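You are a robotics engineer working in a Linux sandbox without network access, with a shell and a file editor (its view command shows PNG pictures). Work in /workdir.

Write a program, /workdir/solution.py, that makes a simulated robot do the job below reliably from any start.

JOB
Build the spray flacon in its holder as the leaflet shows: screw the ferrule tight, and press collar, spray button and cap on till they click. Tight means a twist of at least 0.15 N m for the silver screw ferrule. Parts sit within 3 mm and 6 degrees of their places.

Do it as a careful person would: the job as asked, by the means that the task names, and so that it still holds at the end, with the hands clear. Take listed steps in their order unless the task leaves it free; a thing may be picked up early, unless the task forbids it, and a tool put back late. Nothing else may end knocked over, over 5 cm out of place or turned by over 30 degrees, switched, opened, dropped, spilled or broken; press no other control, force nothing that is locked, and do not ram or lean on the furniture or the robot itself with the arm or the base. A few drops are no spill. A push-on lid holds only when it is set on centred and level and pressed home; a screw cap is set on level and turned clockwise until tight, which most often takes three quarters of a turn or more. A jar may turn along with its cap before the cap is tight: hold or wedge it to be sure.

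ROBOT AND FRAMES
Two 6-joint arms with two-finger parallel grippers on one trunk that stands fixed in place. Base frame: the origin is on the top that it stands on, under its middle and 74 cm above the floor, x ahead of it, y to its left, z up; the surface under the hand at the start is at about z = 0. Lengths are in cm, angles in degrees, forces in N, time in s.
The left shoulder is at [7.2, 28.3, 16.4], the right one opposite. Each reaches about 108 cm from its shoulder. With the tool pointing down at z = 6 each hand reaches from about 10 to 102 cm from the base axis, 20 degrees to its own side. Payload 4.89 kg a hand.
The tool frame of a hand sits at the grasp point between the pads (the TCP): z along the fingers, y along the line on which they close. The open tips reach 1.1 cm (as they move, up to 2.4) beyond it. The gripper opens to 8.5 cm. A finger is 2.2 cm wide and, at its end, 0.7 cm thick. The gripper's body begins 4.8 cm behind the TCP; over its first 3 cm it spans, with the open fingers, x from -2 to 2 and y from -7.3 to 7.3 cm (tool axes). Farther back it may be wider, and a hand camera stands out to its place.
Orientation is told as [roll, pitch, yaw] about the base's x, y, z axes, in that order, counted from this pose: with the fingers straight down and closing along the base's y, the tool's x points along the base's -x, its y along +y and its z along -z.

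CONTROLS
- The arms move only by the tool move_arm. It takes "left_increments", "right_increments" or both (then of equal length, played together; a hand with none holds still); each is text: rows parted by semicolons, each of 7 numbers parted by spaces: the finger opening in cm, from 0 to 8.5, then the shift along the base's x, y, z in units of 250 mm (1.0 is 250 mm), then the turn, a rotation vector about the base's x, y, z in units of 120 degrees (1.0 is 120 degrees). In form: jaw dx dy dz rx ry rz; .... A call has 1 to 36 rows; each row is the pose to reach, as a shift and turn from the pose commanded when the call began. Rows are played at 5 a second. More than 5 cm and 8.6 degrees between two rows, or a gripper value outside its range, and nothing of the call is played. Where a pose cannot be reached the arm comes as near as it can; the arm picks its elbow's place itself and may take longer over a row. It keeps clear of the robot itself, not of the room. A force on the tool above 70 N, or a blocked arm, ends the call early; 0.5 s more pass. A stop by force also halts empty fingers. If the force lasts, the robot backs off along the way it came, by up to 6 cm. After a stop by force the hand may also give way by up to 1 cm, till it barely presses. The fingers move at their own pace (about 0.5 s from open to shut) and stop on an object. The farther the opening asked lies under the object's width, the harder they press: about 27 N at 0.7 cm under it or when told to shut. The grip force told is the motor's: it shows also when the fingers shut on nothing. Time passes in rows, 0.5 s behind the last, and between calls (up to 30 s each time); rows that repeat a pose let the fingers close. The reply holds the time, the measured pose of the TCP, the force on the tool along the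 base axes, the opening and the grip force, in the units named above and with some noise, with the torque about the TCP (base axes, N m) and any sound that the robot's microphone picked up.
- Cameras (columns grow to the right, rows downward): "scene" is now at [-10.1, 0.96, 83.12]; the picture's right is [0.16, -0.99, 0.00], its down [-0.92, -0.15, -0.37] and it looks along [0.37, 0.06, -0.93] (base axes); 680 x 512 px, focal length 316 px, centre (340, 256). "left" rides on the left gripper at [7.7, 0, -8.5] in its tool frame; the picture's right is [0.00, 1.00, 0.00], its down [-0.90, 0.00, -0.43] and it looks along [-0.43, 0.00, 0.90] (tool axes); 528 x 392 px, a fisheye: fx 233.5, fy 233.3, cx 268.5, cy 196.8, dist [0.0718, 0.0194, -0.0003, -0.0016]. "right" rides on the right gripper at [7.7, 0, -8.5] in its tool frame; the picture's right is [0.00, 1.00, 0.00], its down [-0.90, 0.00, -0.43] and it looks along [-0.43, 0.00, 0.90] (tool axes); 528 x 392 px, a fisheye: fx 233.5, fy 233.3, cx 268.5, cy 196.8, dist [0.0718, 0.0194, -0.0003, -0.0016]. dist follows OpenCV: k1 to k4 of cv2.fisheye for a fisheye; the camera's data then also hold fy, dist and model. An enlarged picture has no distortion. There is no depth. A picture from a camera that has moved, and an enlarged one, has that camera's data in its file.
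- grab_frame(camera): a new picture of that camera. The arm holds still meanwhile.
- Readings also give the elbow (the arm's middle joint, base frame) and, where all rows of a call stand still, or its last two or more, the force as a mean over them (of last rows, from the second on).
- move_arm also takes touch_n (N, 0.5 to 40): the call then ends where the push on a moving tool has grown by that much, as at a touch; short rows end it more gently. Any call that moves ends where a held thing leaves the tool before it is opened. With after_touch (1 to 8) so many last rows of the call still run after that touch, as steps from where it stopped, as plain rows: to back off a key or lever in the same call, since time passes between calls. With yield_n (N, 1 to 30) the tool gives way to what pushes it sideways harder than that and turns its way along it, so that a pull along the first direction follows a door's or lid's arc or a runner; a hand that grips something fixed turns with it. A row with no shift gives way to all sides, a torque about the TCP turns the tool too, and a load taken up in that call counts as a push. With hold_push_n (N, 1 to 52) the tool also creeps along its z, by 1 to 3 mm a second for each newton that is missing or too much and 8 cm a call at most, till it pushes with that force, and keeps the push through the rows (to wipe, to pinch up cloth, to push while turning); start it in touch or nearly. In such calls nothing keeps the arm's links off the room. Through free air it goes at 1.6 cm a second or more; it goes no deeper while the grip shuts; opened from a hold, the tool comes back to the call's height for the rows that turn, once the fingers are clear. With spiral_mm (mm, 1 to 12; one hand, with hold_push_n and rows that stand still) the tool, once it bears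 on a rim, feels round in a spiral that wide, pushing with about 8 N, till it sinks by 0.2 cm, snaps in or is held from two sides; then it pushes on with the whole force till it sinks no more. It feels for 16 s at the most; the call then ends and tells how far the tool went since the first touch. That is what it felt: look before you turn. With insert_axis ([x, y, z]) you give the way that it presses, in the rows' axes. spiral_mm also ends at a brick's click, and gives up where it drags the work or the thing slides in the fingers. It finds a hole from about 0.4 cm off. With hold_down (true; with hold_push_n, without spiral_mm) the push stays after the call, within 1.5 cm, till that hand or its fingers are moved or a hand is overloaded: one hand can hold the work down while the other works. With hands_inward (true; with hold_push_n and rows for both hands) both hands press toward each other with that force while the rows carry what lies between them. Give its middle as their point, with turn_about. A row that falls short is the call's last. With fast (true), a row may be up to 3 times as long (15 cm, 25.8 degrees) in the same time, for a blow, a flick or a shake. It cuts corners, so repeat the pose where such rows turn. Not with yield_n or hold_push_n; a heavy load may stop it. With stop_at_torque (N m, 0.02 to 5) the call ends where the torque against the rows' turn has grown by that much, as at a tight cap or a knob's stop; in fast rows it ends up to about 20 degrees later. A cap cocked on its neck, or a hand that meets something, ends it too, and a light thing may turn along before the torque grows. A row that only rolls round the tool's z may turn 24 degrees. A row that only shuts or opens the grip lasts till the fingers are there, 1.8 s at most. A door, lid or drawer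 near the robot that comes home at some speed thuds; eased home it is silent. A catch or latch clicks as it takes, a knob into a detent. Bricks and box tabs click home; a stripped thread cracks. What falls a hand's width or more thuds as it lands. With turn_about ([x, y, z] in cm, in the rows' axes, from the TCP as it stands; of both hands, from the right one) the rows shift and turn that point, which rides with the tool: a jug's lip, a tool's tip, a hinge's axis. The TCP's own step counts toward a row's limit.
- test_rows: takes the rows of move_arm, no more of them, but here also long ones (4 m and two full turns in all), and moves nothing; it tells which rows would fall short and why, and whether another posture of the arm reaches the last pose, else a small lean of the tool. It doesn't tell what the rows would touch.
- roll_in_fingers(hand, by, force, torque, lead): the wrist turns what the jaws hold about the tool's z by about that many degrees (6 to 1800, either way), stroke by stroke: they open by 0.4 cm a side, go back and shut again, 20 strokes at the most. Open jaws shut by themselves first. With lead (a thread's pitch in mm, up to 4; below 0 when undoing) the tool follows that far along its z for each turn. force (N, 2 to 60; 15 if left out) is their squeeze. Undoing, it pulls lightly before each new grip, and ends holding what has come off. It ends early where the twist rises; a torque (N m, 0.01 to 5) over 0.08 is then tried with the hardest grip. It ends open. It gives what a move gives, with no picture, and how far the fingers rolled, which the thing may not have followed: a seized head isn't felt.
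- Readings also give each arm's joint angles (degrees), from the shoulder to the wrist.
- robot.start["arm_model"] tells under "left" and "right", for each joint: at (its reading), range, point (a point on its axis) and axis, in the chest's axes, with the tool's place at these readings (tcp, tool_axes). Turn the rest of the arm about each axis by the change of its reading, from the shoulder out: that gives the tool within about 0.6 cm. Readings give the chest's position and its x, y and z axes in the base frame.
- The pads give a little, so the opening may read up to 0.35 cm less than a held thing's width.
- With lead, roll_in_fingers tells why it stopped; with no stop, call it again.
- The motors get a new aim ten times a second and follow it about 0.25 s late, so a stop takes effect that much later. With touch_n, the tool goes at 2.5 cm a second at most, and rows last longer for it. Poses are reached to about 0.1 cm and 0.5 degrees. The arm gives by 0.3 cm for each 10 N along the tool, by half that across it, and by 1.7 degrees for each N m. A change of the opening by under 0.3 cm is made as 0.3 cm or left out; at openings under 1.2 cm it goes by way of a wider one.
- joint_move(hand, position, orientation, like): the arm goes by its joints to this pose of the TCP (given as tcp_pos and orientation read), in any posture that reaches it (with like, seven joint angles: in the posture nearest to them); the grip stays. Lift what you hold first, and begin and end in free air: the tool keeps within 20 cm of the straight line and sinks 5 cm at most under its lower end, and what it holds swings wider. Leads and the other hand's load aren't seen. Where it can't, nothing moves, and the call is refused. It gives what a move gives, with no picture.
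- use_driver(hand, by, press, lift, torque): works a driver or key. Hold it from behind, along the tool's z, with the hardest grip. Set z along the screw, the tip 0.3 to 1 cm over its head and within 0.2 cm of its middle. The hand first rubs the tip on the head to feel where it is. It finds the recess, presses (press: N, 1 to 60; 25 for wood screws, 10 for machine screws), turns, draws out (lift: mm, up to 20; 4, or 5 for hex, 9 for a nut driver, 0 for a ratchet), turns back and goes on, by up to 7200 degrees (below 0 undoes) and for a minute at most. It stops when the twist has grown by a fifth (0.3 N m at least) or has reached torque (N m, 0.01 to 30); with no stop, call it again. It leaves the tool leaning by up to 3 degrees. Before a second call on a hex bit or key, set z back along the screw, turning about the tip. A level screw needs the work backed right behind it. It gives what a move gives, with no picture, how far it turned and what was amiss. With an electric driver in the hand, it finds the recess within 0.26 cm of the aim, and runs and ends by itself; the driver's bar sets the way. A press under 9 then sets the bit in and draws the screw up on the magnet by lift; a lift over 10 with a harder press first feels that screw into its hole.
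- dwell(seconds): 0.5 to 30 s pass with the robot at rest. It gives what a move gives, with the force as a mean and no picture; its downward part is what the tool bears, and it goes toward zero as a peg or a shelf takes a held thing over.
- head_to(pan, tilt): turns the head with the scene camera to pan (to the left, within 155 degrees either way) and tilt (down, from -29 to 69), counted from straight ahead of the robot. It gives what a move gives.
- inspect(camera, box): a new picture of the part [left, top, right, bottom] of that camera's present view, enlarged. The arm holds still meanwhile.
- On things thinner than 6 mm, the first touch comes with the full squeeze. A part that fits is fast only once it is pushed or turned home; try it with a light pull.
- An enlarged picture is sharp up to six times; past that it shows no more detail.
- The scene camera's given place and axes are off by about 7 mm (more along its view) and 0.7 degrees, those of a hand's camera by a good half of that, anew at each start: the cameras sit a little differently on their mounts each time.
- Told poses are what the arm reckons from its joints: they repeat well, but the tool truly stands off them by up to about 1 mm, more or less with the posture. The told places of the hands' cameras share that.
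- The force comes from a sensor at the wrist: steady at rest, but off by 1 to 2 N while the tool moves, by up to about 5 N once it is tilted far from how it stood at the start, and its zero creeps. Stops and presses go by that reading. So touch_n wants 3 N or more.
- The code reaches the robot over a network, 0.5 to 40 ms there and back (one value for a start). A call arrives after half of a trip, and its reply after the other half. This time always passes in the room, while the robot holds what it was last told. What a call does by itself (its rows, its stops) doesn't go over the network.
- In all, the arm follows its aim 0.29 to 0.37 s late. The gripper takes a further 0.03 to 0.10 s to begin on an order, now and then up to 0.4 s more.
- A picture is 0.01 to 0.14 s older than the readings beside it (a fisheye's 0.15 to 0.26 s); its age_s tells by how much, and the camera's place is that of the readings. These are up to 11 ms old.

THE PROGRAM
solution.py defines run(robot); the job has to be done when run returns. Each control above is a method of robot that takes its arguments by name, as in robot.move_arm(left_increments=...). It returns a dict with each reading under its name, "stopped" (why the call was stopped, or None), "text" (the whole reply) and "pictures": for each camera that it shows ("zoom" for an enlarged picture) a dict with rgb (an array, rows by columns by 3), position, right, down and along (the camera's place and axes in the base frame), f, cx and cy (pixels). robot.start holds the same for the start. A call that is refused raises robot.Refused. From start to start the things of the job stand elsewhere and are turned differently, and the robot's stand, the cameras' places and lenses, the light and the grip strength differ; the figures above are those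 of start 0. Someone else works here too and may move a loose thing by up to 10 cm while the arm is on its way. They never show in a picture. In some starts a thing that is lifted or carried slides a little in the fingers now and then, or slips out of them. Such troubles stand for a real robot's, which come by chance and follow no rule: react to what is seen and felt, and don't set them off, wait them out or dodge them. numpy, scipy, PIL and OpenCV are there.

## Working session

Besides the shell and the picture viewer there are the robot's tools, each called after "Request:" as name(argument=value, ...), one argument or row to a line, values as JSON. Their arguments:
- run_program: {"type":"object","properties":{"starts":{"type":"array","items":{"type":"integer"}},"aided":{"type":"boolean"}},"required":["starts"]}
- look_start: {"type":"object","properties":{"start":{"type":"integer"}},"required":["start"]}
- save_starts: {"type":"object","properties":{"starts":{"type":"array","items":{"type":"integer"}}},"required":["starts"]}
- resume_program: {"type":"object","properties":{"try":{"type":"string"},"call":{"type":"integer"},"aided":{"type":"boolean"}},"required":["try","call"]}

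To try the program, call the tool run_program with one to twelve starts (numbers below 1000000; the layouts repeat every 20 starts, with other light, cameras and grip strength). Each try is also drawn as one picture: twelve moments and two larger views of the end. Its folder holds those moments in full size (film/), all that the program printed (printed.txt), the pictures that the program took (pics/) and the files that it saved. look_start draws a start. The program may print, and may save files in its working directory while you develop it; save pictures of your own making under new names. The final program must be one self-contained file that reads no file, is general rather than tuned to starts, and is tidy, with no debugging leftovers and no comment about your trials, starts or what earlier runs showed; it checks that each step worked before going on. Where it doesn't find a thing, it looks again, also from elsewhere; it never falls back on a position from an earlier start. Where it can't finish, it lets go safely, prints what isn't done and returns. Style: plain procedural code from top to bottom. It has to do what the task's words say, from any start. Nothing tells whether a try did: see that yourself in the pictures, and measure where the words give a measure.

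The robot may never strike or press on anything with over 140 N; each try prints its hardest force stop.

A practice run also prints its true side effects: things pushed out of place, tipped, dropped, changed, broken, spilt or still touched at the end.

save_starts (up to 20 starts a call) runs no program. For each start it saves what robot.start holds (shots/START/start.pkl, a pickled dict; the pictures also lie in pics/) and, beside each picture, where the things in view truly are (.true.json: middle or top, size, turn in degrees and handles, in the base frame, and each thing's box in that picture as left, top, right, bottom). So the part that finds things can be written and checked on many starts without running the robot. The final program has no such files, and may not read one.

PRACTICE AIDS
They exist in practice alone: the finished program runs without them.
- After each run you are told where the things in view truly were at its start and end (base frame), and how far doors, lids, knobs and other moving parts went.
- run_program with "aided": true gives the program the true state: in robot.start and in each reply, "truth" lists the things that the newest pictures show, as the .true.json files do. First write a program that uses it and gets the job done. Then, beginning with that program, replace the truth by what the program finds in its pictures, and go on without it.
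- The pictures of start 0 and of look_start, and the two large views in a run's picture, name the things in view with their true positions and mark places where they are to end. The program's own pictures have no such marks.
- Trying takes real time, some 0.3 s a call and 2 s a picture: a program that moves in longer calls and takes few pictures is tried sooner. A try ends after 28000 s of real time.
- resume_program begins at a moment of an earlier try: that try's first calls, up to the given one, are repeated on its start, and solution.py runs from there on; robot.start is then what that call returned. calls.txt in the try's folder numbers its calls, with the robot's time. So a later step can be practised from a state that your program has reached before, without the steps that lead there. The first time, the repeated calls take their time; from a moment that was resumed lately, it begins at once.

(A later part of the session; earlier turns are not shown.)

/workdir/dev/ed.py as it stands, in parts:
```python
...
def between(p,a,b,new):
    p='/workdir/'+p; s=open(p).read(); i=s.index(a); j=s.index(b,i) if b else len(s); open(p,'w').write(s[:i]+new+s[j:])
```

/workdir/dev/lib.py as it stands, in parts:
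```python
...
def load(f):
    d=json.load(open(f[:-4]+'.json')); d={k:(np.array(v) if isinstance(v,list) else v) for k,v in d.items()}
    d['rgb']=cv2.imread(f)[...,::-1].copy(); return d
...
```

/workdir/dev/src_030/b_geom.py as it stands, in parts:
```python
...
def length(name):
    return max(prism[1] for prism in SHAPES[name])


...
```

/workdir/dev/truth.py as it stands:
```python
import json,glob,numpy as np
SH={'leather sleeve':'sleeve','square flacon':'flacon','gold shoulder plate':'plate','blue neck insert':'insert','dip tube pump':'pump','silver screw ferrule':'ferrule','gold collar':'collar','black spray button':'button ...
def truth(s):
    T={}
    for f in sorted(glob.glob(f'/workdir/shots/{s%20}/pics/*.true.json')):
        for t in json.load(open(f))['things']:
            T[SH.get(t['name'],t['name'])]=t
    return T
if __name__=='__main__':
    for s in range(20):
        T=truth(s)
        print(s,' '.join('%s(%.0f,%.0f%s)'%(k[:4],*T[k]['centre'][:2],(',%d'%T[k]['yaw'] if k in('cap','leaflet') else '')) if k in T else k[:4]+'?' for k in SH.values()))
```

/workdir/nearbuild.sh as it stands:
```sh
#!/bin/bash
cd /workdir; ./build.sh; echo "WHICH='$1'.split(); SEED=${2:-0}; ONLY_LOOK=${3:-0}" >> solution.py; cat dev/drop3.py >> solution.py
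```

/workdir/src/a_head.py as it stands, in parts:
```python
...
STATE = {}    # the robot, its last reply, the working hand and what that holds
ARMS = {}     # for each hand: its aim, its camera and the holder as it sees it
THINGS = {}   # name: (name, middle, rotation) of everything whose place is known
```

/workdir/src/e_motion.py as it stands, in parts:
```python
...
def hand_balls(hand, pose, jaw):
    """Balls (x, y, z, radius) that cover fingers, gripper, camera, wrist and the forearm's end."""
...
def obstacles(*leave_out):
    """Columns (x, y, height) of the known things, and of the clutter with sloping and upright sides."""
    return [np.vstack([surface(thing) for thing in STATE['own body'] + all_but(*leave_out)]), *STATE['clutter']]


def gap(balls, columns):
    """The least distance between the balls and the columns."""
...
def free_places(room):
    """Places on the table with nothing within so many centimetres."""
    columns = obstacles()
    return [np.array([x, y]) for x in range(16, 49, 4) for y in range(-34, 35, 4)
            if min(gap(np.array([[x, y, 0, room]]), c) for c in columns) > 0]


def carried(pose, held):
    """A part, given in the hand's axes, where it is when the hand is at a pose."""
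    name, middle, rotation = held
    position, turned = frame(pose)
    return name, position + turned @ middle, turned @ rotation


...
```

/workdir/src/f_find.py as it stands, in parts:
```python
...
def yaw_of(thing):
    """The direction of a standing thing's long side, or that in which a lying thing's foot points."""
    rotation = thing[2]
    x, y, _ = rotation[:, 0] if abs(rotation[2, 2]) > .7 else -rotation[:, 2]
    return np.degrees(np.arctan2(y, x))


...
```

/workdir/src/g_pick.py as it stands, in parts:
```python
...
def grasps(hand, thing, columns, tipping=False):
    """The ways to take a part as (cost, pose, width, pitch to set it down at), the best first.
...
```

View /workdir/pics/show.png

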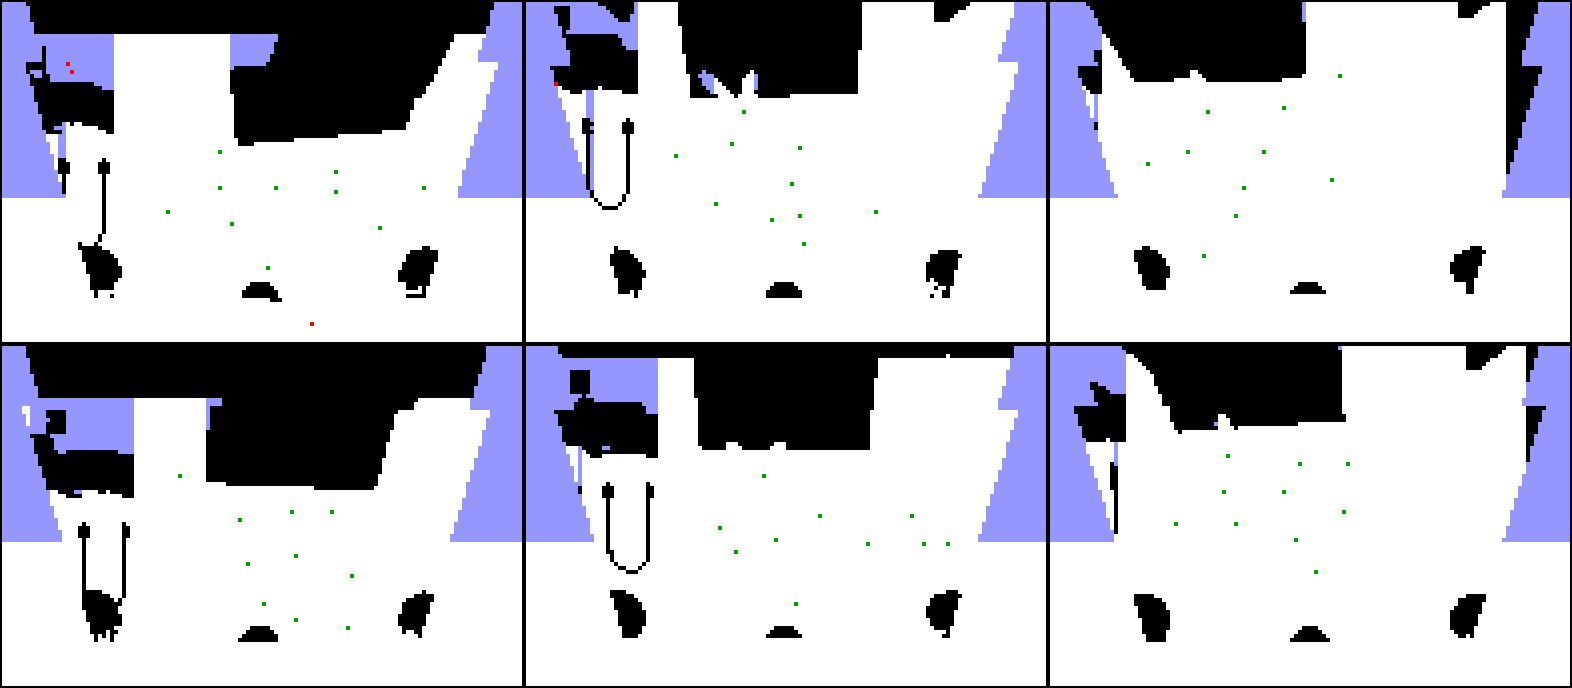

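```bash
cd /workdir && grep "relocate.*True\|sight (" runs/033_start404/trace.txt | tail -14 | cut -c1-170; cat > dev/t54.py <<'E'
exec(open('/workdir/dev/lib.py').read())
run='033_start404'; D=pickle.load(open(f'/workdir/runs/{run}/log.pkl','rb')); L=D['log']
for l in [l for l in L if l['who']=='between_fingers']:
    THINGS.clear(); THINGS.update(l['things'])
    for h,y in (('left',42),('right',-42)): ARMS[h]=dict(base=np.array([6.,y]),pose=np.zeros(5),jaw=8.5)
    STATE.update(clutter=D['clutter'],failed=[],upset=True,hand='left',built=[]); STATE['own body']=[(n,np.r_[xy,length(n)/2],np.eye(3)) for n,xy in (('mast',(0,0)),('arm base',(6,42)),('arm base',(6,-42)))]
    t=THINGS['sleeve']; print(t[1].round(1),yaw_of(t)); cols=obstacles('sleeve')
    for h in ARMS:
        for c,pose,w,a in grasps(h,t,cols,True):
            b=hand_balls(h,pose,w+1.4); print('  ',h,'%.2f'%c,pose.round(1),'table %.1f'%min(z-r for _,_,z,r in b if r>1.5),[round(gap(b,k),1) for k in cols])
    fp=free_places(6); print('free',[tuple(map(int,p)) for p in fp])
print({k:t[1][:2].round() for k,t in THINGS.items()})
E
python dev/t54.py
```

```text
 335.6 sight (view, sleeve) -> (0.79, sleeve@[19.4  -6.97  1.95] y23.8 t90.0)
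 375.7 relocate (left, sleeve@[19.4  -6.97  1.95] y23.8 t90.0, ((0, [  19.21   -7.05    2.66 -156.2   -25.  ], 5.50, -25.00))) -> True
 408.0 sight (view, sleeve) -> (0.85, sleeve@[19.37 -6.87  1.95] y-156.3 t90.0)
 445.5 relocate (left, sleeve@[19.37 -6.87  1.95] y-156.3 t90.0, ((0, [20.41 -6.42  2.45 23.68 50.  ], 5.50, 50.00))) -> True
 473.0 sight (view, sleeve) -> (0.76, sleeve@[19.4  -6.99  1.95] y-156.3 t90.0)
 511.6 relocate (left, sleeve@[19.4  -6.99  1.95] y-156.3 t90.0, ((0, [20.25 -6.62  2.63 23.74 30.  ], 5.50, 30.00))) -> True
 539.8 sight (view, sleeve) -> (0.70, sleeve@[19.46 -6.86  1.95] y23.9 t90.0)
 578.8 relocate (left, sleeve@[19.46 -6.86  1.95] y23.9 t90.0, ((0, [18.98 -7.08  2.73 23.91  0.  ], 5.50, 0.00))) -> True
 626.8 sight (view, sleeve) -> (0.79, sleeve@[19.46 -6.88  1.95] y23.7 t90.0)
 690.7 relocate (left, sleeve@[19.46 -6.88  1.95] y23.7 t90.0, ((0, [  18.98   -7.1     2.73 -156.33    0.  ], 5.50, 0.00))) -> True
 742.5 sight (view, sleeve) -> (0.83, sleeve@[19.33 -7.03  1.95] y23.7 t90.0)
 793.5 relocate (left, sleeve@[19.33 -7.03  1.95] y23.7 t90.0, ((0, [ 18.54  -7.38   2.66  23.69 -25.  ], 5.50, -25.00))) -> True
 795.7 sight (view, sleeve) -> (0.83, sleeve@[ 16.09 -17.96   1.95] y-150.2 t90.0)
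 816.2 relocate (left, sleeve@[ 16.09 -17.96   1.95] y-150.2 t90.0, ((0, [ 16.55 -17.69   2.73  29.76   0.  ], 5.50, 0.00))) -> True
[19.9  8.8  1.8] 78.35213555986172
   left 0.10 [  19.9    8.5    3.3 -101.6   15. ] table 7.8 [np.float64(4.6), 8, 8]
   left 0.81 [ 20.1   8.8   3.1 -11.6  15. ] table 7.5 [np.float64(4.0), np.float64(19.9), np.float64(8.5)]
   left 2.88 [  19.7    8.9    3.1 -191.6   15. ] table 7.5 [np.float64(0.7), np.float64(8.0), np.float64(0.2)]
   left 4.52 [20.   9.1  3.3 78.4 15. ] table 7.8 [np.float64(0.2), np.float64(6.1), np.float64(-1.8)]
   right 0.08 [20.   9.1  3.3 78.4 15. ] table 7.8 [np.float64(4.6), 8, 8]
   right 0.10 [  19.9    8.5    3.3 -101.6   15. ] table 7.8 [np.float64(4.6), 8, 8]
   right 0.81 [ 20.1   8.8   3.1 -11.6  15. ] table 7.5 [np.float64(4.0), 8, 8]
   right 1.16 [ 19.7   8.9   3.1 168.4  15. ] table 7.5 [np.float64(4.0), np.float64(12.6), np.float64(0.7)]
free [(16, -18), (16, 18), (16, 22), (16, 26), (16, 30), (20, -34), (20, -30), (20, -26), (20, -22), (20, 18), (20, 22), (20, 26), (20, 30), (24, -34), (24, -30), (24, 18), (24, 22), (24, 26), (24, 30), (28, -34), (28, 14), (28, 18), (28, 22), (28, 26), (28, 30), (32, -34), (32, 18), (32, 22), (32, 26), (32, 30), (36, -34), (36, 22), (36, 26), (36, 30), (40, 22), (40, 26), (40, 30), (44, 18), (44, 22), (44, 26), (44, 30), (48, 14), (48, 18), (48, 22), (48, 26), (48, 30)]
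[19.3 -7.   2. ] 23.68890806725457
   left 5.90 [  18.2   -7.5    2.3 -156.3   60. ] table 3.6 [np.float64(-0.4), np.float64(6.2), np.float64(-1.4)]
   left 7.91 [ 18.5  -7.4   2.6  23.7 -30. ] table 4.7 [np.float64(-0.7), np.float64(8.6), np.float64(-4.0)]
   right 14.33 [ 18.5  -7.4   2.6  23.7 -30. ] table 4.7 [np.float64(-3.1), np.float64(3.6), np.float64(-2.1)]
   right 35.52 [ 18.2  -7.5   2.3 203.7  60. ] table -1.4 [np.float64(-3.9), np.float64(-2.3), np.float64(-3.2)]
free [(16, -18), (16, 10), (16, 14), (16, 18), (16, 22), (16, 26), (16, 30), (20, -34), (20, -30), (20, -26), (20, -22), (20, 10), (20, 14), (20, 18), (20, 22), (20, 26), (20, 30), (24, -34), (24, -30), (24, 10), (24, 14), (24, 18), (24, 22), (24, 26), (24, 30), (28, -34), (28, 14), (28, 18), (28, 22), (28, 26), (28, 30), (32, -34), (32, 18), (32, 22), (32, 26), (32, 30), (36, -34), (36, 22), (36, 26), (36, 30), (40, 22), (40, 26), (40, 30), (44, 18), (44, 22), (44, 26), (44, 30), (48, 14), (48, 18), (48, 22), (48, 26), (48, 30)]
[ 16.1 -18.    2. ] -150.2444829565846
   left 5.74 [  16.9  -17.5    2.6 -150.2  -30. ] table 4.7 [np.float64(-0.7), 8, 8]
   left 14.15 [ 17.1 -17.4   2.3  29.8  60. ] table 3.6 [np.float64(-3.5), np.float64(9.4), np.float64(5.0)]
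   right 14.15 [ 17.1 -17.4   2.3  29.8  60. ] table 3.6 [np.float64(-3.5), np.float64(10.8), np.float64(1.6)]
free [(16, 10), (16, 14), (16, 18), (16, 22), (16, 26), (16, 30), (20, -34), (20, -30), (20, -26), (20, 10), (20, 14), (20, 18), (20, 22), (20, 26), (20, 30), (24, -34), (24, -30), (24, 10), (24, 14), (24, 18), (24, 22), (24, 26), (24, 30), (28, -34), (28, 14), (28, 18), (28, 22), (28, 26), (28, 30), (32, -34), (32, 18), (32, 22), (32, 26), (32, 30), (36, -34), (36, 22), (36, 26), (36, 30), (40, 22), (40, 26), (40, 30), (44, 18), (44, 22), (44, 26), (44, 30), (48, 14), (48, 18), (48, 22), (48, 26), (48, 30)]
{'holder': array([28., -3.]), 'cap': array([ 36., -23.]), 'plate': array([39., -9.]), 'collar': array([14., -1.]), 'insert': array([ 29., -24.]), 'stand': array([37., 11.]), 'pump': array([37., 11.]), 'flacon': array([ 23., -12.]), 'ferrule': array([ 12., -25.]), 'button': array([31.,  8.]), 'sleeve': array([ 16., -18.])}
```

```bash
cd /workdir && python - <<'E'
exec(open('dev/ed.py').read())
between('src/g_pick.py',"            if cost < .6 and abs(tilt)","\n\ndef set_down","""            if cost > 1.1:
                continue
            if abs(tilt) < .7 and pitch == start[4]:
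                cost += min([2] + [option[0] for option in grasps(hand, carried(pose, held), columns, True)])
            options.append((cost + np.linalg.norm((pose - start) * [1, 1, 0, .3, 0]) / 200, pose))
    return [pose for _, pose in sorted(options, key=lambda option: option[0])]
""")
E
grep -n "def settings" -A26 src/g_pick.py; awk 'length>120{print FILENAME": "FNR}' src/*.py; ./nearbuild.sh "flacon flacon sleeve sleeve plate plate plate pump collar ferrule cap" 5 0
```

```text
201:def settings(hand, held, start, width, pitch, columns):
202-    """The poses that set a part down at a pitch on free table, the upright pump in its stand; the best first."""
203-    name = held[0]
204-    tilt = carried([0, 0, 0, 0, pitch], held)[2][2, 2]
205-    if name == 'pump' and tilt > .95:
206-        places = [np.r_[THINGS['stand'][1][:2], PUMP_FOOT]]
207-        columns = obstacles('stand', name)
208-    else:
209-        places = [np.r_[place, 0] for place in free_places(6) or free_places(4)
210-                  if np.linalg.norm(place - start[:2]) > 3]
211-    options = []
212-    for yaw in range(0, 360, 30):
213-        thing = carried([0, 0, 0, yaw, pitch], held)
214-        foot = np.r_[thing[1][:2], surface(thing)[:, 2].min()]
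215-        for place in places:
216-            cost, pose = rated(hand, np.r_[place - foot, yaw, pitch], width, columns)
217-            if cost > 1.1:
218-                continue
219-            if abs(tilt) < .7 and pitch == start[4]:
220-                cost += min([2] + [option[0] for option in grasps(hand, carried(pose, held), columns, True)])
221-            options.append((cost + np.linalg.norm((pose - start) * [1, 1, 0, .3, 0]) / 200, pose))
222-    return [pose for _, pose in sorted(options, key=lambda option: option[0])]
223-
224-
225-def set_down(pose):
226-    """Lowers the held part till it is borne, and lets go."""
227-    name = STATE['held'][0]
1764 solution.py
```

Request:
run_program(
  starts=[402,404,415,416,417,418,419,420,421,423,426,431],
  aided=true,
)

```text
start 402: the program ran to its end; ended at 574 s after 294 calls; force stops 0; side effects: none; picture: runs/034_start402/film.png
truly, at the start (base frame, cm): leather sleeve middle [22.4, 23.4, 1.8], turned 126.0 degrees; square flacon middle [28.1, 10.6, 4.5], turned 49.0 degrees; gold shoulder plate middle [19.3, 7.3, 0.6], turned 154.0 degrees; blue neck insert middle [27.4, -19.0, 0.8], turned -167.0 degrees; dip tube pump middle [37.0, 10.5, 5.8], turned -90.0 degrees; silver screw ferrule middle [32.4, -19.0, 1.3], turned 159.0 degrees; gold collar middle [8.6, -1.1, 1.6], turned 166.0 degrees; walnut cap middle [28.8, -40.7, 1.9], turned 44.0 degrees; flacon leaflet middle [49.9, -14.2, 13.3], turned -85.0 degrees
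truly, at the end (base frame, cm): leather sleeve middle [28.0, -3.5, 2.6], turned 89.0 degrees; square flacon middle [28.0, -3.5, 5.7], turned 88.0 degrees; gold shoulder plate middle [28.0, -3.5, 8.1], turned 87.0 degrees; blue neck insert middle [28.0, -3.5, 10.0], turned -154.0 degrees; dip tube pump middle [28.0, -3.5, 7.7], turned -93.0 degrees; silver screw ferrule middle [28.0, -3.5, 10.4], turned 101.0 degrees; gold collar middle [28.0, -3.5, 10.3], turned -179.0 degrees; walnut cap middle [28.0, -3.5, 11.8], turned -150.0 degrees; flacon leaflet middle [49.9, -14.2, 13.3], turned -85.0 degrees
The flacon is built. ['cap'] ['cap'] real 1040 cpu 80

start 404: the program ran to its end; ended at 626 s after 332 calls; force stops 0; side effects: none; picture: runs/034_start404/film.png
truly, at the start (base frame, cm): leather sleeve middle [20.0, 8.9, 1.8], turned -102.0 degrees; square flacon middle [22.9, -12.3, 4.5], turned 140.0 degrees; gold shoulder plate middle [39.5, -9.0, 0.6], turned -41.0 degrees; blue neck insert middle [28.8, -24.1, 0.8], turned -94.0 degrees; dip tube pump middle [37.0, 10.5, 5.8], turned -90.0 degrees; silver screw ferrule middle [12.0, -25.2, 1.3], turned -57.0 degrees; gold collar middle [14.7, -1.5, 1.6], turned -168.0 degrees; black spray button middle [31.6, 7.7, 0.7], turned 41.0 degrees; walnut cap middle [35.9, -22.7, 1.9], turned -80.0 degrees; flacon leaflet middle [54.8, -13.6, 13.3], turned -92.0 degrees; red hose coupling middle [32.9, 38.5, 0.8], turned -90.0 degrees
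truly, at the end (base frame, cm): leather sleeve middle [28.0, -3.5, 2.6], turned -91.0 degrees; square flacon middle [28.0, -3.5, 5.7], turned 89.0 degrees; gold shoulder plate middle [28.0, -3.5, 8.1], turned -91.0 degrees; blue neck insert middle [28.0, -3.5, 10.0], turned -112.0 degrees; dip tube pump middle [28.0, -3.5, 7.7], turned -93.0 degrees; gold collar middle [28.0, -3.5, 10.3], turned -167.0 degrees; black spray button middle [28.0, -3.5, 12.9], turned -89.0 degrees; walnut cap middle [28.0, -3.5, 11.8], turned -29.0 degrees; flacon leaflet middle [54.8, -13.6, 13.3], turned -92.0 degrees
The flacon has slipped out of the fingers.
The flacon is built. ['flacon'] ['flacon'] real 1159 cpu 141

start 415: the program ran to its end; ended at 538 s after 292 calls; force stops 0; side effects: none; picture: runs/034_start415/film.png
truly, at the start (base frame, cm): leather sleeve middle [24.4, -14.9, 1.8], turned 127.0 degrees; square flacon middle [38.0, 6.7, 4.5], turned 108.0 degrees; gold shoulder plate middle [49.6, 18.8, 0.6], turned -88.0 degrees; blue neck insert middle [43.6, 17.4, 0.8], turned 96.0 degrees; dip tube pump middle [47.0, 5.5, 5.8], turned -90.0 degrees; silver screw ferrule middle [30.1, -31.1, 1.3], turned 86.0 degrees; gold collar middle [50.7, -23.5, 1.6], turned 46.0 degrees; walnut cap middle [42.5, -34.9, 1.9], turned -55.0 degrees; flacon leaflet middle [65.2, -17.7, 13.3], turned -91.0 degrees; red hose coupling middle [42.9, 33.5, 0.8], turned -90.0 degrees
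truly, at the end (base frame, cm): leather sleeve middle [38.0, -8.5, 2.6], turned 90.0 degrees; square flacon middle [38.1, -8.4, 5.7], turned 90.0 degrees; gold shoulder plate middle [38.1, -8.4, 8.1], turned 90.0 degrees; blue neck insert middle [38.1, -8.4, 10.0], turned 88.0 degrees; dip tube pump middle [38.1, -8.4, 7.7], turned -92.0 degrees; silver screw ferrule middle [38.1, -8.4, 10.4], turned 72.0 degrees; gold collar middle [38.1, -8.4, 10.3], turned 75.0 degrees; walnut cap middle [38.1, -8.4, 11.8], turned -90.0 degrees; flacon leaflet middle [65.2, -17.7, 13.3], turned -91.0 degrees
The flacon is built. ['plate'] ['plate', 'plate'] real 1004 cpu 96

start 416: the program ran to its end; ended at 571 s after 314 calls; force stops 0; side effects: none; picture: runs/034_start416/film.png
truly, at the start (base frame, cm): leather sleeve middle [26.0, 16.6, 1.8], turned -57.0 degrees; square flacon middle [19.9, 7.9, 4.5], turned 74.0 degrees; gold shoulder plate middle [45.0, 6.8, 0.6], turned -167.0 degrees; blue neck insert middle [42.9, -1.0, 0.8], turned -127.0 degrees; dip tube pump middle [47.0, 0.5, 5.8], turned -90.0 degrees; silver screw ferrule middle [46.8, -28.1, 1.3], turned 163.0 degrees; gold collar middle [40.7, -25.3, 1.6], turned 12.0 degrees; black spray button middle [48.6, -14.9, 0.7], turned 100.0 degrees; walnut cap middle [21.6, -20.5, 1.9], turned 66.0 degrees; flacon leaflet middle [64.7, -11.9, 13.3], turned -90.0 degrees; red hose coupling middle [42.9, 28.5, 0.8], turned -90.0 degrees; red hose coupling middle [42.9, 38.5, 0.8], turned -90.0 degrees
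truly, at the end (base frame, cm): leather sleeve middle [38.0, -13.5, 2.6], turned -91.0 degrees; square flacon middle [38.1, -13.5, 5.7], turned 89.0 degrees; gold shoulder plate middle [38.1, -13.5, 8.1], turned 89.0 degrees; blue neck insert middle [38.1, -13.5, 10.0], turned -130.0 degrees; dip tube pump middle [38.1, -13.5, 7.7], turned -76.0 degrees; silver screw ferrule middle [38.1, -13.5, 10.4], turned 103.0 degrees; gold collar middle [38.1, -13.5, 10.3], turned 27.0 degrees; black spray button middle [38.1, -13.5, 12.9], turned -90.0 degrees; walnut cap middle [38.1, -13.5, 11.8], turned 90.0 degrees; flacon leaflet middle [64.7, -11.9, 13.3], turned -90.0 degrees
The flacon is built. ['plate'] ['plate'] real 1065 cpu 90

start 417: the program ran to its end; ended at 541 s after 298 calls; force stops 0; side effects: none; picture: runs/034_start417/film.png
truly, at the start (base frame, cm): leather sleeve middle [23.7, -21.1, 1.8], turned 56.0 degrees; square flacon middle [19.8, 28.3, 4.5], turned -156.0 degrees; gold shoulder plate middle [9.0, -5.4, 0.6], turned 147.0 degrees; blue neck insert middle [16.4, 8.4, 0.8], turned 128.0 degrees; dip tube pump middle [37.0, 10.5, 5.8], turned -90.0 degrees; silver screw ferrule middle [37.7, 1.1, 1.3], turned -73.0 degrees; gold collar middle [32.5, -23.5, 1.6], turned 126.0 degrees; black spray button middle [42.6, -18.6, 0.7], turned 150.0 degrees; walnut cap middle [38.6, -11.0, 1.9], turned -108.0 degrees; flacon leaflet middle [55.6, -4.6, 13.3], turned -90.0 degrees
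truly, at the end (base frame, cm): leather sleeve middle [28.0, -3.5, 2.6], turned 90.0 degrees; square flacon middle [28.1, -3.5, 5.7], turned -90.0 degrees; gold shoulder plate middle [28.0, -3.5, 8.1], turned 90.0 degrees; blue neck insert middle [28.0, -3.5, 10.0], turned 126.0 degrees; dip tube pump middle [28.1, -3.5, 7.7], turned -123.0 degrees; silver screw ferrule middle [28.1, -3.5, 10.4], turned 107.0 degrees; gold collar middle [28.1, -3.5, 10.3], turned 127.0 degrees; black spray button middle [28.1, -3.5, 12.9], turned -90.0 degrees; walnut cap middle [28.1, -3.5, 11.8], turned -151.0 degrees; flacon leaflet middle [55.6, -4.6, 13.3], turned -90.0 degrees
The flacon is built. ['pump'] ['pump'] real 1056 cpu 83

start 418: the program ran to its end; ended at 531 s after 283 calls; force stops 0; side effects: none; picture: runs/034_start418/film.png
truly, at the start (base frame, cm): leather sleeve middle [32.6, 18.3, 1.8], turned 80.0 degrees; square flacon middle [26.4, 24.1, 4.5], turned -71.0 degrees; gold shoulder plate middle [18.4, -0.4, 0.6], turned -89.0 degrees; blue neck insert middle [56.2, 15.5, 0.8], turned -132.0 degrees; dip tube pump middle [47.0, 15.5, 5.8], turned -90.0 degrees; silver screw ferrule middle [29.5, -1.3, 1.3], turned -50.0 degrees; gold collar middle [42.2, -9.7, 1.6], turned 153.0 degrees; black spray button middle [28.1, 7.6, 0.7], turned -116.0 degrees; walnut cap middle [16.2, -17.4, 1.9], turned -108.0 degrees; flacon leaflet middle [59.2, -9.5, 13.3], turned -84.0 degrees; red hose coupling middle [42.9, 43.5, 0.8], turned -90.0 degrees; red hose coupling middle [42.9, 53.5, 0.8], turned -90.0 degrees
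truly, at the end (base frame, cm): leather sleeve middle [38.0, 1.5, 2.6], turned 90.0 degrees; square flacon middle [38.0, 1.6, 5.7], turned -90.0 degrees; gold shoulder plate middle [38.1, 1.6, 8.1], turned -90.0 degrees; blue neck insert middle [38.0, 1.5, 10.0], turned -166.0 degrees; dip tube pump middle [38.0, 1.5, 7.7], turned -94.0 degrees; silver screw ferrule middle [38.0, 1.6, 10.4], turned 174.0 degrees; gold collar middle [38.0, 1.6, 10.3], turned -131.0 degrees; black spray button middle [38.0, 1.5, 12.9], turned -90.0 degrees; walnut cap middle [38.0, 1.6, 11.8], turned -90.0 degrees; flacon leaflet middle [59.2, -9.5, 13.3], turned -84.0 degrees
The flacon is built. ['cap'] ['cap'] real 993 cpu 73

start 419: the program ran to its end; ended at 565 s after 340 calls; force stops 0; side effects: none; picture: runs/034_start419/film.png
truly, at the start (base frame, cm): leather sleeve middle [21.7, 30.3, 1.8], turned 11.0 degrees; square flacon middle [26.6, 15.1, 4.5], turned -19.0 degrees; gold shoulder plate middle [17.2, -2.1, 0.6], turned -123.0 degrees; blue neck insert middle [16.8, 8.0, 0.8], turned -40.0 degrees; dip tube pump middle [37.0, 20.5, 5.8], turned -90.0 degrees; silver screw ferrule middle [14.0, 16.5, 1.3], turned -161.0 degrees; gold collar middle [26.3, -6.8, 1.6], turned 77.0 degrees; black spray button middle [33.2, 18.4, 0.7], turned -136.0 degrees; walnut cap middle [11.2, -19.3, 1.9], turned -171.0 degrees; flacon leaflet middle [54.4, 7.2, 13.3], turned -90.0 degrees; red hose coupling middle [32.9, 48.5, 0.8], turned -90.0 degrees
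truly, at the end (base frame, cm): leather sleeve middle [28.0, 6.5, 2.6], turned 90.0 degrees; square flacon middle [28.0, 6.5, 5.7], turned -90.0 degrees; gold shoulder plate middle [28.0, 6.5, 8.1], turned -90.0 degrees; blue neck insert middle [28.0, 6.5, 10.0], turned -37.0 degrees; dip tube pump middle [28.0, 6.5, 7.7], turned -88.0 degrees; silver screw ferrule middle [28.0, 6.5, 10.4], turned -59.0 degrees; gold collar middle [28.0, 6.5, 10.3], turned 61.0 degrees; black spray button middle [28.0, 6.5, 12.9], turned -90.0 degrees; walnut cap middle [28.0, 6.5, 11.8], turned -90.0 degrees; flacon leaflet middle [54.4, 7.2, 13.3], turned -90.0 degrees
The flacon is built. ['cap'] ['cap'] real 1084 cpu 85

start 420: the program ran to its end; ended at 734 s after 382 calls; force stops 0; side effects: none; picture: runs/034_start420/film.png
truly, at the start (base frame, cm): leather sleeve middle [25.2, 13.1, 1.8], turned -178.0 degrees; square flacon middle [35.7, -6.0, 4.5], turned -8.0 degrees; gold shoulder plate middle [41.0, 0.1, 0.6], turned 173.0 degrees; blue neck insert middle [27.6, 18.5, 0.8], turned 151.0 degrees; dip tube pump middle [42.0, 20.5, 5.8], turned -90.0 degrees; silver screw ferrule middle [23.6, -8.2, 1.3], turned -94.0 degrees; gold collar middle [23.8, 0.2, 1.6], turned -23.0 degrees; black spray button middle [15.5, 6.0, 0.7], turned -8.0 degrees; walnut cap middle [37.0, -20.8, 1.9], turned 65.0 degrees; flacon leaflet middle [56.2, 7.8, 13.3], turned -90.0 degrees; red hose coupling middle [37.9, 48.5, 0.8], turned -90.0 degrees; red hose coupling middle [37.9, 58.5, 0.8], turned -90.0 degrees
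truly, at the end (base frame, cm): leather sleeve middle [33.0, 6.5, 2.6], turned -90.0 degrees; square flacon middle [33.0, 6.5, 5.7], turned -90.0 degrees; gold shoulder plate middle [33.0, 6.5, 8.1], turned -90.0 degrees; blue neck insert middle [33.0, 6.5, 10.0], turned 149.0 degrees; dip tube pump middle [33.0, 6.5, 7.7], turned 164.0 degrees; silver screw ferrule middle [33.0, 6.5, 10.4], turned 1.0 degrees; gold collar middle [33.0, 6.5, 10.3], turned -17.0 degrees; walnut cap middle [33.0, 6.5, 11.8], turned 30.0 degrees; flacon leaflet middle [56.2, 7.8, 13.3], turned -90.0 degrees
The flacon is built. ['pump'] ['pump', 'pump'] real 1266 cpu 195

start 421: the program ran to its end; ended at 771 s after 519 calls; force stops 0; side effects: none; picture: runs/034_start421/film.png
truly, at the start (base frame, cm): leather sleeve middle [46.1, 37.5, 1.8], turned 71.0 degrees; square flacon middle [21.5, -1.4, 4.5], turned -118.0 degrees; gold shoulder plate middle [29.3, 29.9, 0.6], turned -38.0 degrees; dip tube pump middle [42.0, 20.5, 5.8], turned -90.0 degrees; silver screw ferrule middle [29.2, -19.9, 1.3], turned -104.0 degrees; gold collar middle [30.3, -4.9, 1.6], turned -10.0 degrees; black spray button middle [27.1, 21.9, 0.7], turned -46.0 degrees; walnut cap middle [35.7, -17.3, 1.9], turned 81.0 degrees; flacon leaflet middle [56.7, 6.8, 13.3], turned -95.0 degrees; red hose coupling middle [37.9, 48.5, 0.8], turned -90.0 degrees; red hose coupling middle [37.9, 58.5, 0.8], turned -90.0 degrees; blue hose coupling middle [37.9, 66.5, 0.8], turned -90.0 degrees
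truly, at the end (base frame, cm): leather sleeve middle [33.0, 6.5, 2.6], turned 89.0 degrees; square flacon middle [33.0, 6.5, 5.7], turned 88.0 degrees; gold shoulder plate middle [33.0, 6.5, 8.1], turned -92.0 degrees; dip tube pump middle [33.0, 6.4, 7.7], turned -94.0 degrees; silver screw ferrule middle [33.0, 6.5, 10.4], turned 20.0 degrees; gold collar middle [33.0, 6.5, 10.3], turned -10.0 degrees; black spray button middle [25.2, 26.6, 0.7], turned 148.0 degrees; walnut cap middle [35.7, -17.3, 1.9], turned 81.0 degrees; red hose coupling middle [37.9, 48.5, 0.8], turned -90.0 degrees; flacon leaflet middle [56.7, 6.8, 13.3], turned -95.0 degrees; red hose coupling middle [37.9, 58.5, 0.8], turned -90.0 degrees; blue hose coupling middle [37.9, 66.5, 0.8], turned -90.0 degrees
The flacon has slipped out of the fingers.
Stopped: the button does not go on.
Not mounted: button, cap. ['flacon'] ['flacon'] real 1339 cpu 152

start 423: the program ran to its end; ended at 492 s after 277 calls; force stops 0; side effects: none; picture: runs/034_start423/film.png
truly, at the start (base frame, cm): leather sleeve middle [46.9, 22.2, 1.8], turned -5.0 degrees; square flacon middle [24.5, 23.1, 4.5], turned 104.0 degrees; gold shoulder plate middle [4.2, 9.9, 0.6], turned -57.0 degrees; blue neck insert middle [37.5, 12.8, 0.8], turned -28.0 degrees; dip tube pump middle [37.0, 20.5, 5.8], turned -90.0 degrees; silver screw ferrule middle [14.7, -6.1, 1.3], turned 178.0 degrees; gold collar middle [15.4, -13.1, 1.6], turned 135.0 degrees; black spray button middle [30.8, -24.4, 0.7], turned 131.0 degrees; walnut cap middle [16.5, 6.8, 1.9], turned -53.0 degrees; flacon leaflet middle [53.9, -6.6, 13.3], turned -88.0 degrees; red hose coupling middle [32.9, 48.5,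 0.8], turned -90.0 degrees; red hose coupling middle [32.9, 58.5, 0.8], turned -90.0 degrees; blue hose coupling middle [32.9, 66.5, 0.8], turned -90.0 degrees
truly, at the end (base frame, cm): leather sleeve middle [28.0, 6.5, 2.6], turned -90.0 degrees; square flacon middle [28.0, 6.5, 5.7], turned 90.0 degrees; gold shoulder plate middle [27.9, 6.5, 8.1], turned -90.0 degrees; blue neck insert middle [28.0, 6.5, 10.0], turned -29.0 degrees; dip tube pump middle [28.0, 6.5, 7.7], turned -93.0 degrees; gold collar middle [28.0, 6.5, 10.3], turned 135.0 degrees; walnut cap middle [28.0, 6.5, 11.8], turned -30.0 degrees; flacon leaflet middle [53.9, -6.6, 13.3], turned -88.0 degrees
The flacon is built. ['sleeve'] ['sleeve'] real 988 cpu 99

start 426: the program ran to its end; ended at 465 s after 249 calls; force stops 0; side effects: none; picture: runs/034_start426/film.png
truly, at the start (base frame, cm): leather sleeve middle [40.0, 13.8, 1.8], turned -149.0 degrees; square flacon middle [20.6, 3.8, 4.5], turned 81.0 degrees; gold shoulder plate middle [36.4, 27.1, 0.6], turned -75.0 degrees; blue neck insert middle [24.6, 17.9, 0.8], turned 117.0 degrees; dip tube pump middle [47.0, 10.5, 5.8], turned -90.0 degrees; silver screw ferrule middle [29.8, -1.7, 1.3], turned 49.0 degrees; gold collar middle [22.8, -22.6, 1.6], turned 90.0 degrees; black spray button middle [14.8, -4.8, 0.7], turned 158.0 degrees; walnut cap middle [21.2, -3.9, 1.9], turned 126.0 degrees; flacon leaflet middle [60.3, 2.3, 13.3], turned -89.0 degrees; red hose coupling middle [42.9, 38.5, 0.8], turned -90.0 degrees; red hose coupling middle [42.9, 48.5, 0.8], turned -90.0 degrees
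truly, at the end (base frame, cm): leather sleeve middle [38.0, -3.5, 2.6], turned -91.0 degrees; square flacon middle [38.0, -3.6, 5.7], turned 89.0 degrees; gold shoulder plate middle [38.0, -3.5, 8.1], turned 89.0 degrees; blue neck insert middle [38.0, -3.5, 10.0], turned 101.0 degrees; dip tube pump middle [38.0, -3.5, 7.7], turned -92.0 degrees; silver screw ferrule middle [38.0, -3.6, 10.4], turned -110.0 degrees; gold collar middle [38.0, -3.6, 10.3], turned 98.0 degrees; black spray button middle [38.0, -3.5, 12.9], turned -91.0 degrees; walnut cap middle [38.0, -3.6, 11.8], turned 150.0 degrees; flacon leaflet middle [60.3, 2.3, 13.3], turned -89.0 degrees
The flacon is built. ['plate'] ['plate'] real 905 cpu 68

start 431: the program ran to its end; ended at 728 s after 387 calls; force stops 0; side effects: none; picture: runs/034_start431/film.png
truly, at the start (base frame, cm): leather sleeve middle [26.7, -6.2, 1.8], turned 56.0 degrees; square flacon middle [49.5, 27.3, 4.5], turned -28.0 degrees; gold shoulder plate middle [28.8, 17.6, 0.6], turned 26.0 degrees; blue neck insert middle [31.8, -13.0, 0.8], turned -172.0 degrees; dip tube pump middle [47.0, 15.5, 5.8], turned -90.0 degrees; silver screw ferrule middle [15.0, 16.0, 1.3], turned 155.0 degrees; gold collar middle [24.8, 9.8, 1.6], turned 131.0 degrees; black spray button middle [31.7, 11.5, 0.7], turned -89.0 degrees; walnut cap middle [29.7, -22.9, 1.9], turned 100.0 degrees; flacon leaflet middle [53.6, -10.3, 13.3], turned -101.0 degrees; red hose coupling middle [42.9, 43.5, 0.8], turned -90.0 degrees; red hose coupling middle [42.9, 53.5, 0.8], turned -90.0 degrees
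truly, at the end (base frame, cm): leather sleeve middle [38.0, 1.5, 2.6], turned -90.0 degrees; square flacon middle [37.9, 1.4, 5.7], turned -90.0 degrees; gold shoulder plate middle [37.9, 1.5, 8.1], turned -90.0 degrees; blue neck insert middle [37.9, 1.5, 10.0], turned 180.0 degrees; dip tube pump middle [37.9, 1.4, 7.7], turned -95.0 degrees; silver screw ferrule middle [37.9, 1.4, 10.4], turned 140.0 degrees; gold collar middle [37.9, 1.4, 10.3], turned 72.0 degrees; black spray button middle [37.9, 1.4, 12.9], turned -90.0 degrees; walnut cap middle [37.9, 1.4, 11.8], turned 90.0 degrees; flacon leaflet middle [53.6, -10.3, 13.3], turned -101.0 degrees
The flacon is built. ['sleeve'] ['sleeve', 'plate'] real 1336 cpu 134
```

```bash
cd /workdir; awk '/choose_grasp \(button/{f=1} f' runs/034_start421/trace.txt | grep -v "best_sighting.*None\|look #.*overviews\|leaning" | grep -v "mv .*{}  *\[" | cut -c1-190 | head -70; grep -c . runs/034_start421/trace.txt
```

```text
 415.3 choose_grasp (button@[26.99 21.89  0.66] y0.0 t0.0) -> ([ 26.99  21.89   2.85 180.     0.  ], 1.38)
 419.1 look #48 approach ('black spray button', [25.2, 26.6, 0.7], 0)
 419.1 likeliest_rest (view, button@[26.99 21.89  0.66] y0.0 t0.0, [..]) -> button@[26.56 22.07  0.68] y-89.5 t90.0
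 419.1 best_sighting ((view), button) -> button@[25.18 26.6   0.66] y0.0 t0.0
 419.1 likeliest_rest (view, button@[25.18 26.6   0.66] y0.0 t0.0, [..]) -> button@[25.18 26.6   0.66] y0.0 t0.0
 419.1 sight (view, button) -> (0.86, button@[25.18 26.6   0.66] y0.0 t0.0)
 419.1 choose_grasp (button@[25.18 26.6   0.66] y0.0 t0.0) -> ([ 25.18  26.6    2.85 180.     0.  ], 1.38)
 423.1 look #49 approach ('black spray button', [25.2, 26.6, 0.7], 0)
 423.1 likeliest_rest (view, button@[25.18 26.6   0.66] y0.0 t0.0, [..]) -> button@[25.2  26.59  0.66] y0.0 t0.0
 423.1 sight (view, button) -> (0.83, button@[25.2  26.59  0.66] y0.0 t0.0)
 423.1 look #50 open_end_checked
 423.1    refine open_end_checked 0.86 button@[25.21 26.59  0.66] y0.0 t0.0 d [0.01 0.   0.  ]
 423.1 open_end_checked (button@[25.2  26.59  0.66] y0.0 t0.0) -> button@[25.21 26.59  0.66] y0.0 t0.0
 423.1 look #51 find_mark
 423.1    refine find_mark 0.87 button@[25.21 26.59  0.66] y0.0 t0.0 d [-0.  0.  0.]
 423.1    unreachable right [ 25.18  26.6    6.82 -60.     0.  ]
 428.5 look #52 find_mark
 428.5    refine find_mark 0.85 button@[25.27 26.56  0.66] y0.0 t0.0 d [0.02 0.01 0.  ]
 431.4 look #53 find_mark
 431.4    refine find_mark 0.91 button@[25.25 26.62  0.66] y0.0 t0.0 d [-0.   -0.02  0.  ]
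 435.7 look #54 find_mark
 435.7    refine find_mark 0.93 button@[25.25 26.52  0.66] y0.0 t0.0 d [-0.    0.01  0.  ]
 435.7 find_mark (button) -> False
 435.7 pick_up (button) -> False
 435.7 choose_grasp (button@[25.21 26.59  0.66] y0.0 t0.0) -> ([25.21 26.59  2.85  0.    0.  ], 1.38)
 438.0 look #55 approach ('black spray button', [25.2, 26.6, 0.7], 0)
 438.0 likeliest_rest (view, button@[25.21 26.59  0.66] y0.0 t0.0, [..]) -> button@[25.28 26.52  0.66] y0.0 t0.0
 438.0 sight (view, button) -> (0.89, button@[25.28 26.52  0.66] y0.0 t0.0)
 438.0 look #56 open_end_checked
 438.0    refine open_end_checked 0.90 button@[25.28 26.52  0.66] y0.0 t0.0 d [0. 0. 0.]
 438.0 open_end_checked (button@[25.28 26.52  0.66] y0.0 t0.0) -> button@[25.28 26.52  0.66] y0.0 t0.0
 438.0 look #57 find_mark
 438.0    refine find_mark 0.92 button@[25.28 26.51  0.66] y0.0 t0.0 d [-0. -0.  0.]
 443.7 look #58 find_mark
 443.7    refine find_mark 0.90 button@[25.25 26.6   0.66] y0.0 t0.0 d [-0.03 -0.    0.  ]
 446.5 look #59 find_mark
 446.5    refine find_mark 0.88 button@[25.27 26.58  0.66] y0.0 t0.0 d [-0.    0.02  0.  ]
 450.9 look #60 find_mark
 450.9    refine find_mark 0.83 button@[25.22 26.52  0.66] y0.0 t0.0 d [-0.01 -0.04  0.  ]
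 450.9    unreachable right [ 25.21  26.59   6.82 180.     0.  ]
 450.9 find_mark (button) -> False
 450.9 pick_up (button) -> False
 450.9 choose_grasp (button@[25.28 26.52  0.66] y0.0 t0.0) -> ([ 25.28  26.52   2.85 -60.     0.  ], 1.38)
 453.3 look #61 approach ('black spray button', [25.2, 26.6, 0.7], 0)
 453.3 likeliest_rest (view, button@[25.28 26.52  0.66] y0.0 t0.0, [..]) -> button@[25.21 26.52  0.66] y0.0 t0.0
 453.3 sight (view, button) -> (0.82, button@[25.21 26.52  0.66] y0.0 t0.0)
 453.3 look #62 open_end_checked
 453.3    refine open_end_checked 0.83 button@[25.21 26.53  0.66] y0.0 t0.0 d [-0.    0.01  0.  ]
 453.3 open_end_checked (button@[25.21 26.52  0.66] y0.0 t0.0) -> button@[25.21 26.53  0.66] y0.0 t0.0
 453.3 look #63 find_mark
 453.3    refine find_mark 0.82 button@[25.21 26.52  0.66] y0.0 t0.0 d [-0. -0.  0.]
 459.0 look #64 find_mark
 459.0    refine find_mark 0.88 button@[25.25 26.56  0.66] y0.0 t0.0 d [-0.    0.04  0.  ]
 463.2 look #65 find_mark
 463.2    refine find_mark 0.87 button@[25.19 26.62  0.66] y0.0 t0.0 d [-0.01  0.    0.  ]
 469.3 look #66 find_mark
 469.3    refine find_mark 0.92 button@[25.24 26.52  0.66] y0.0 t0.0 d [ 0.03 -0.    0.  ]
 473.5 look #67 find_mark
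 473.5    refine find_mark 0.91 button@[25.26 26.61  0.66] y0.0 t0.0 d [-0.03 -0.    0.  ]
 473.5 find_mark (button) -> False
 473.5 pick_up (button) -> False
 473.5 choose_grasp (button@[25.21 26.53  0.66] y0.0 t0.0) -> ([ 25.21  26.53   2.85 120.     0.  ], 1.38)
 476.0 look #68 approach ('black spray button', [25.2, 26.6, 0.7], 0)
 476.0 likeliest_rest (view, button@[25.21 26.53  0.66] y0.0 t0.0, [..]) -> button@[25.22 26.62  0.66] y0.0 t0.0
 476.0 sight (view, button) -> (0.88, button@[25.22 26.62  0.66] y0.0 t0.0)
 476.0 look #69 open_end_checked
 476.0    refine open_end_checked 0.90 button@[25.23 26.61  0.66] y0.0 t0.0 d [ 0.01 -0.    0.  ]
 476.0 open_end_checked (button@[25.22 26.62  0.66] y0.0 t0.0) -> button@[25.23 26.61  0.66] y0.0 t0.0
 476.0 look #70 find_mark
 476.0    refine find_mark 0.90 button@[25.24 26.61  0.66] y0.0 t0.0 d [ 0. -0.  0.]
830
```

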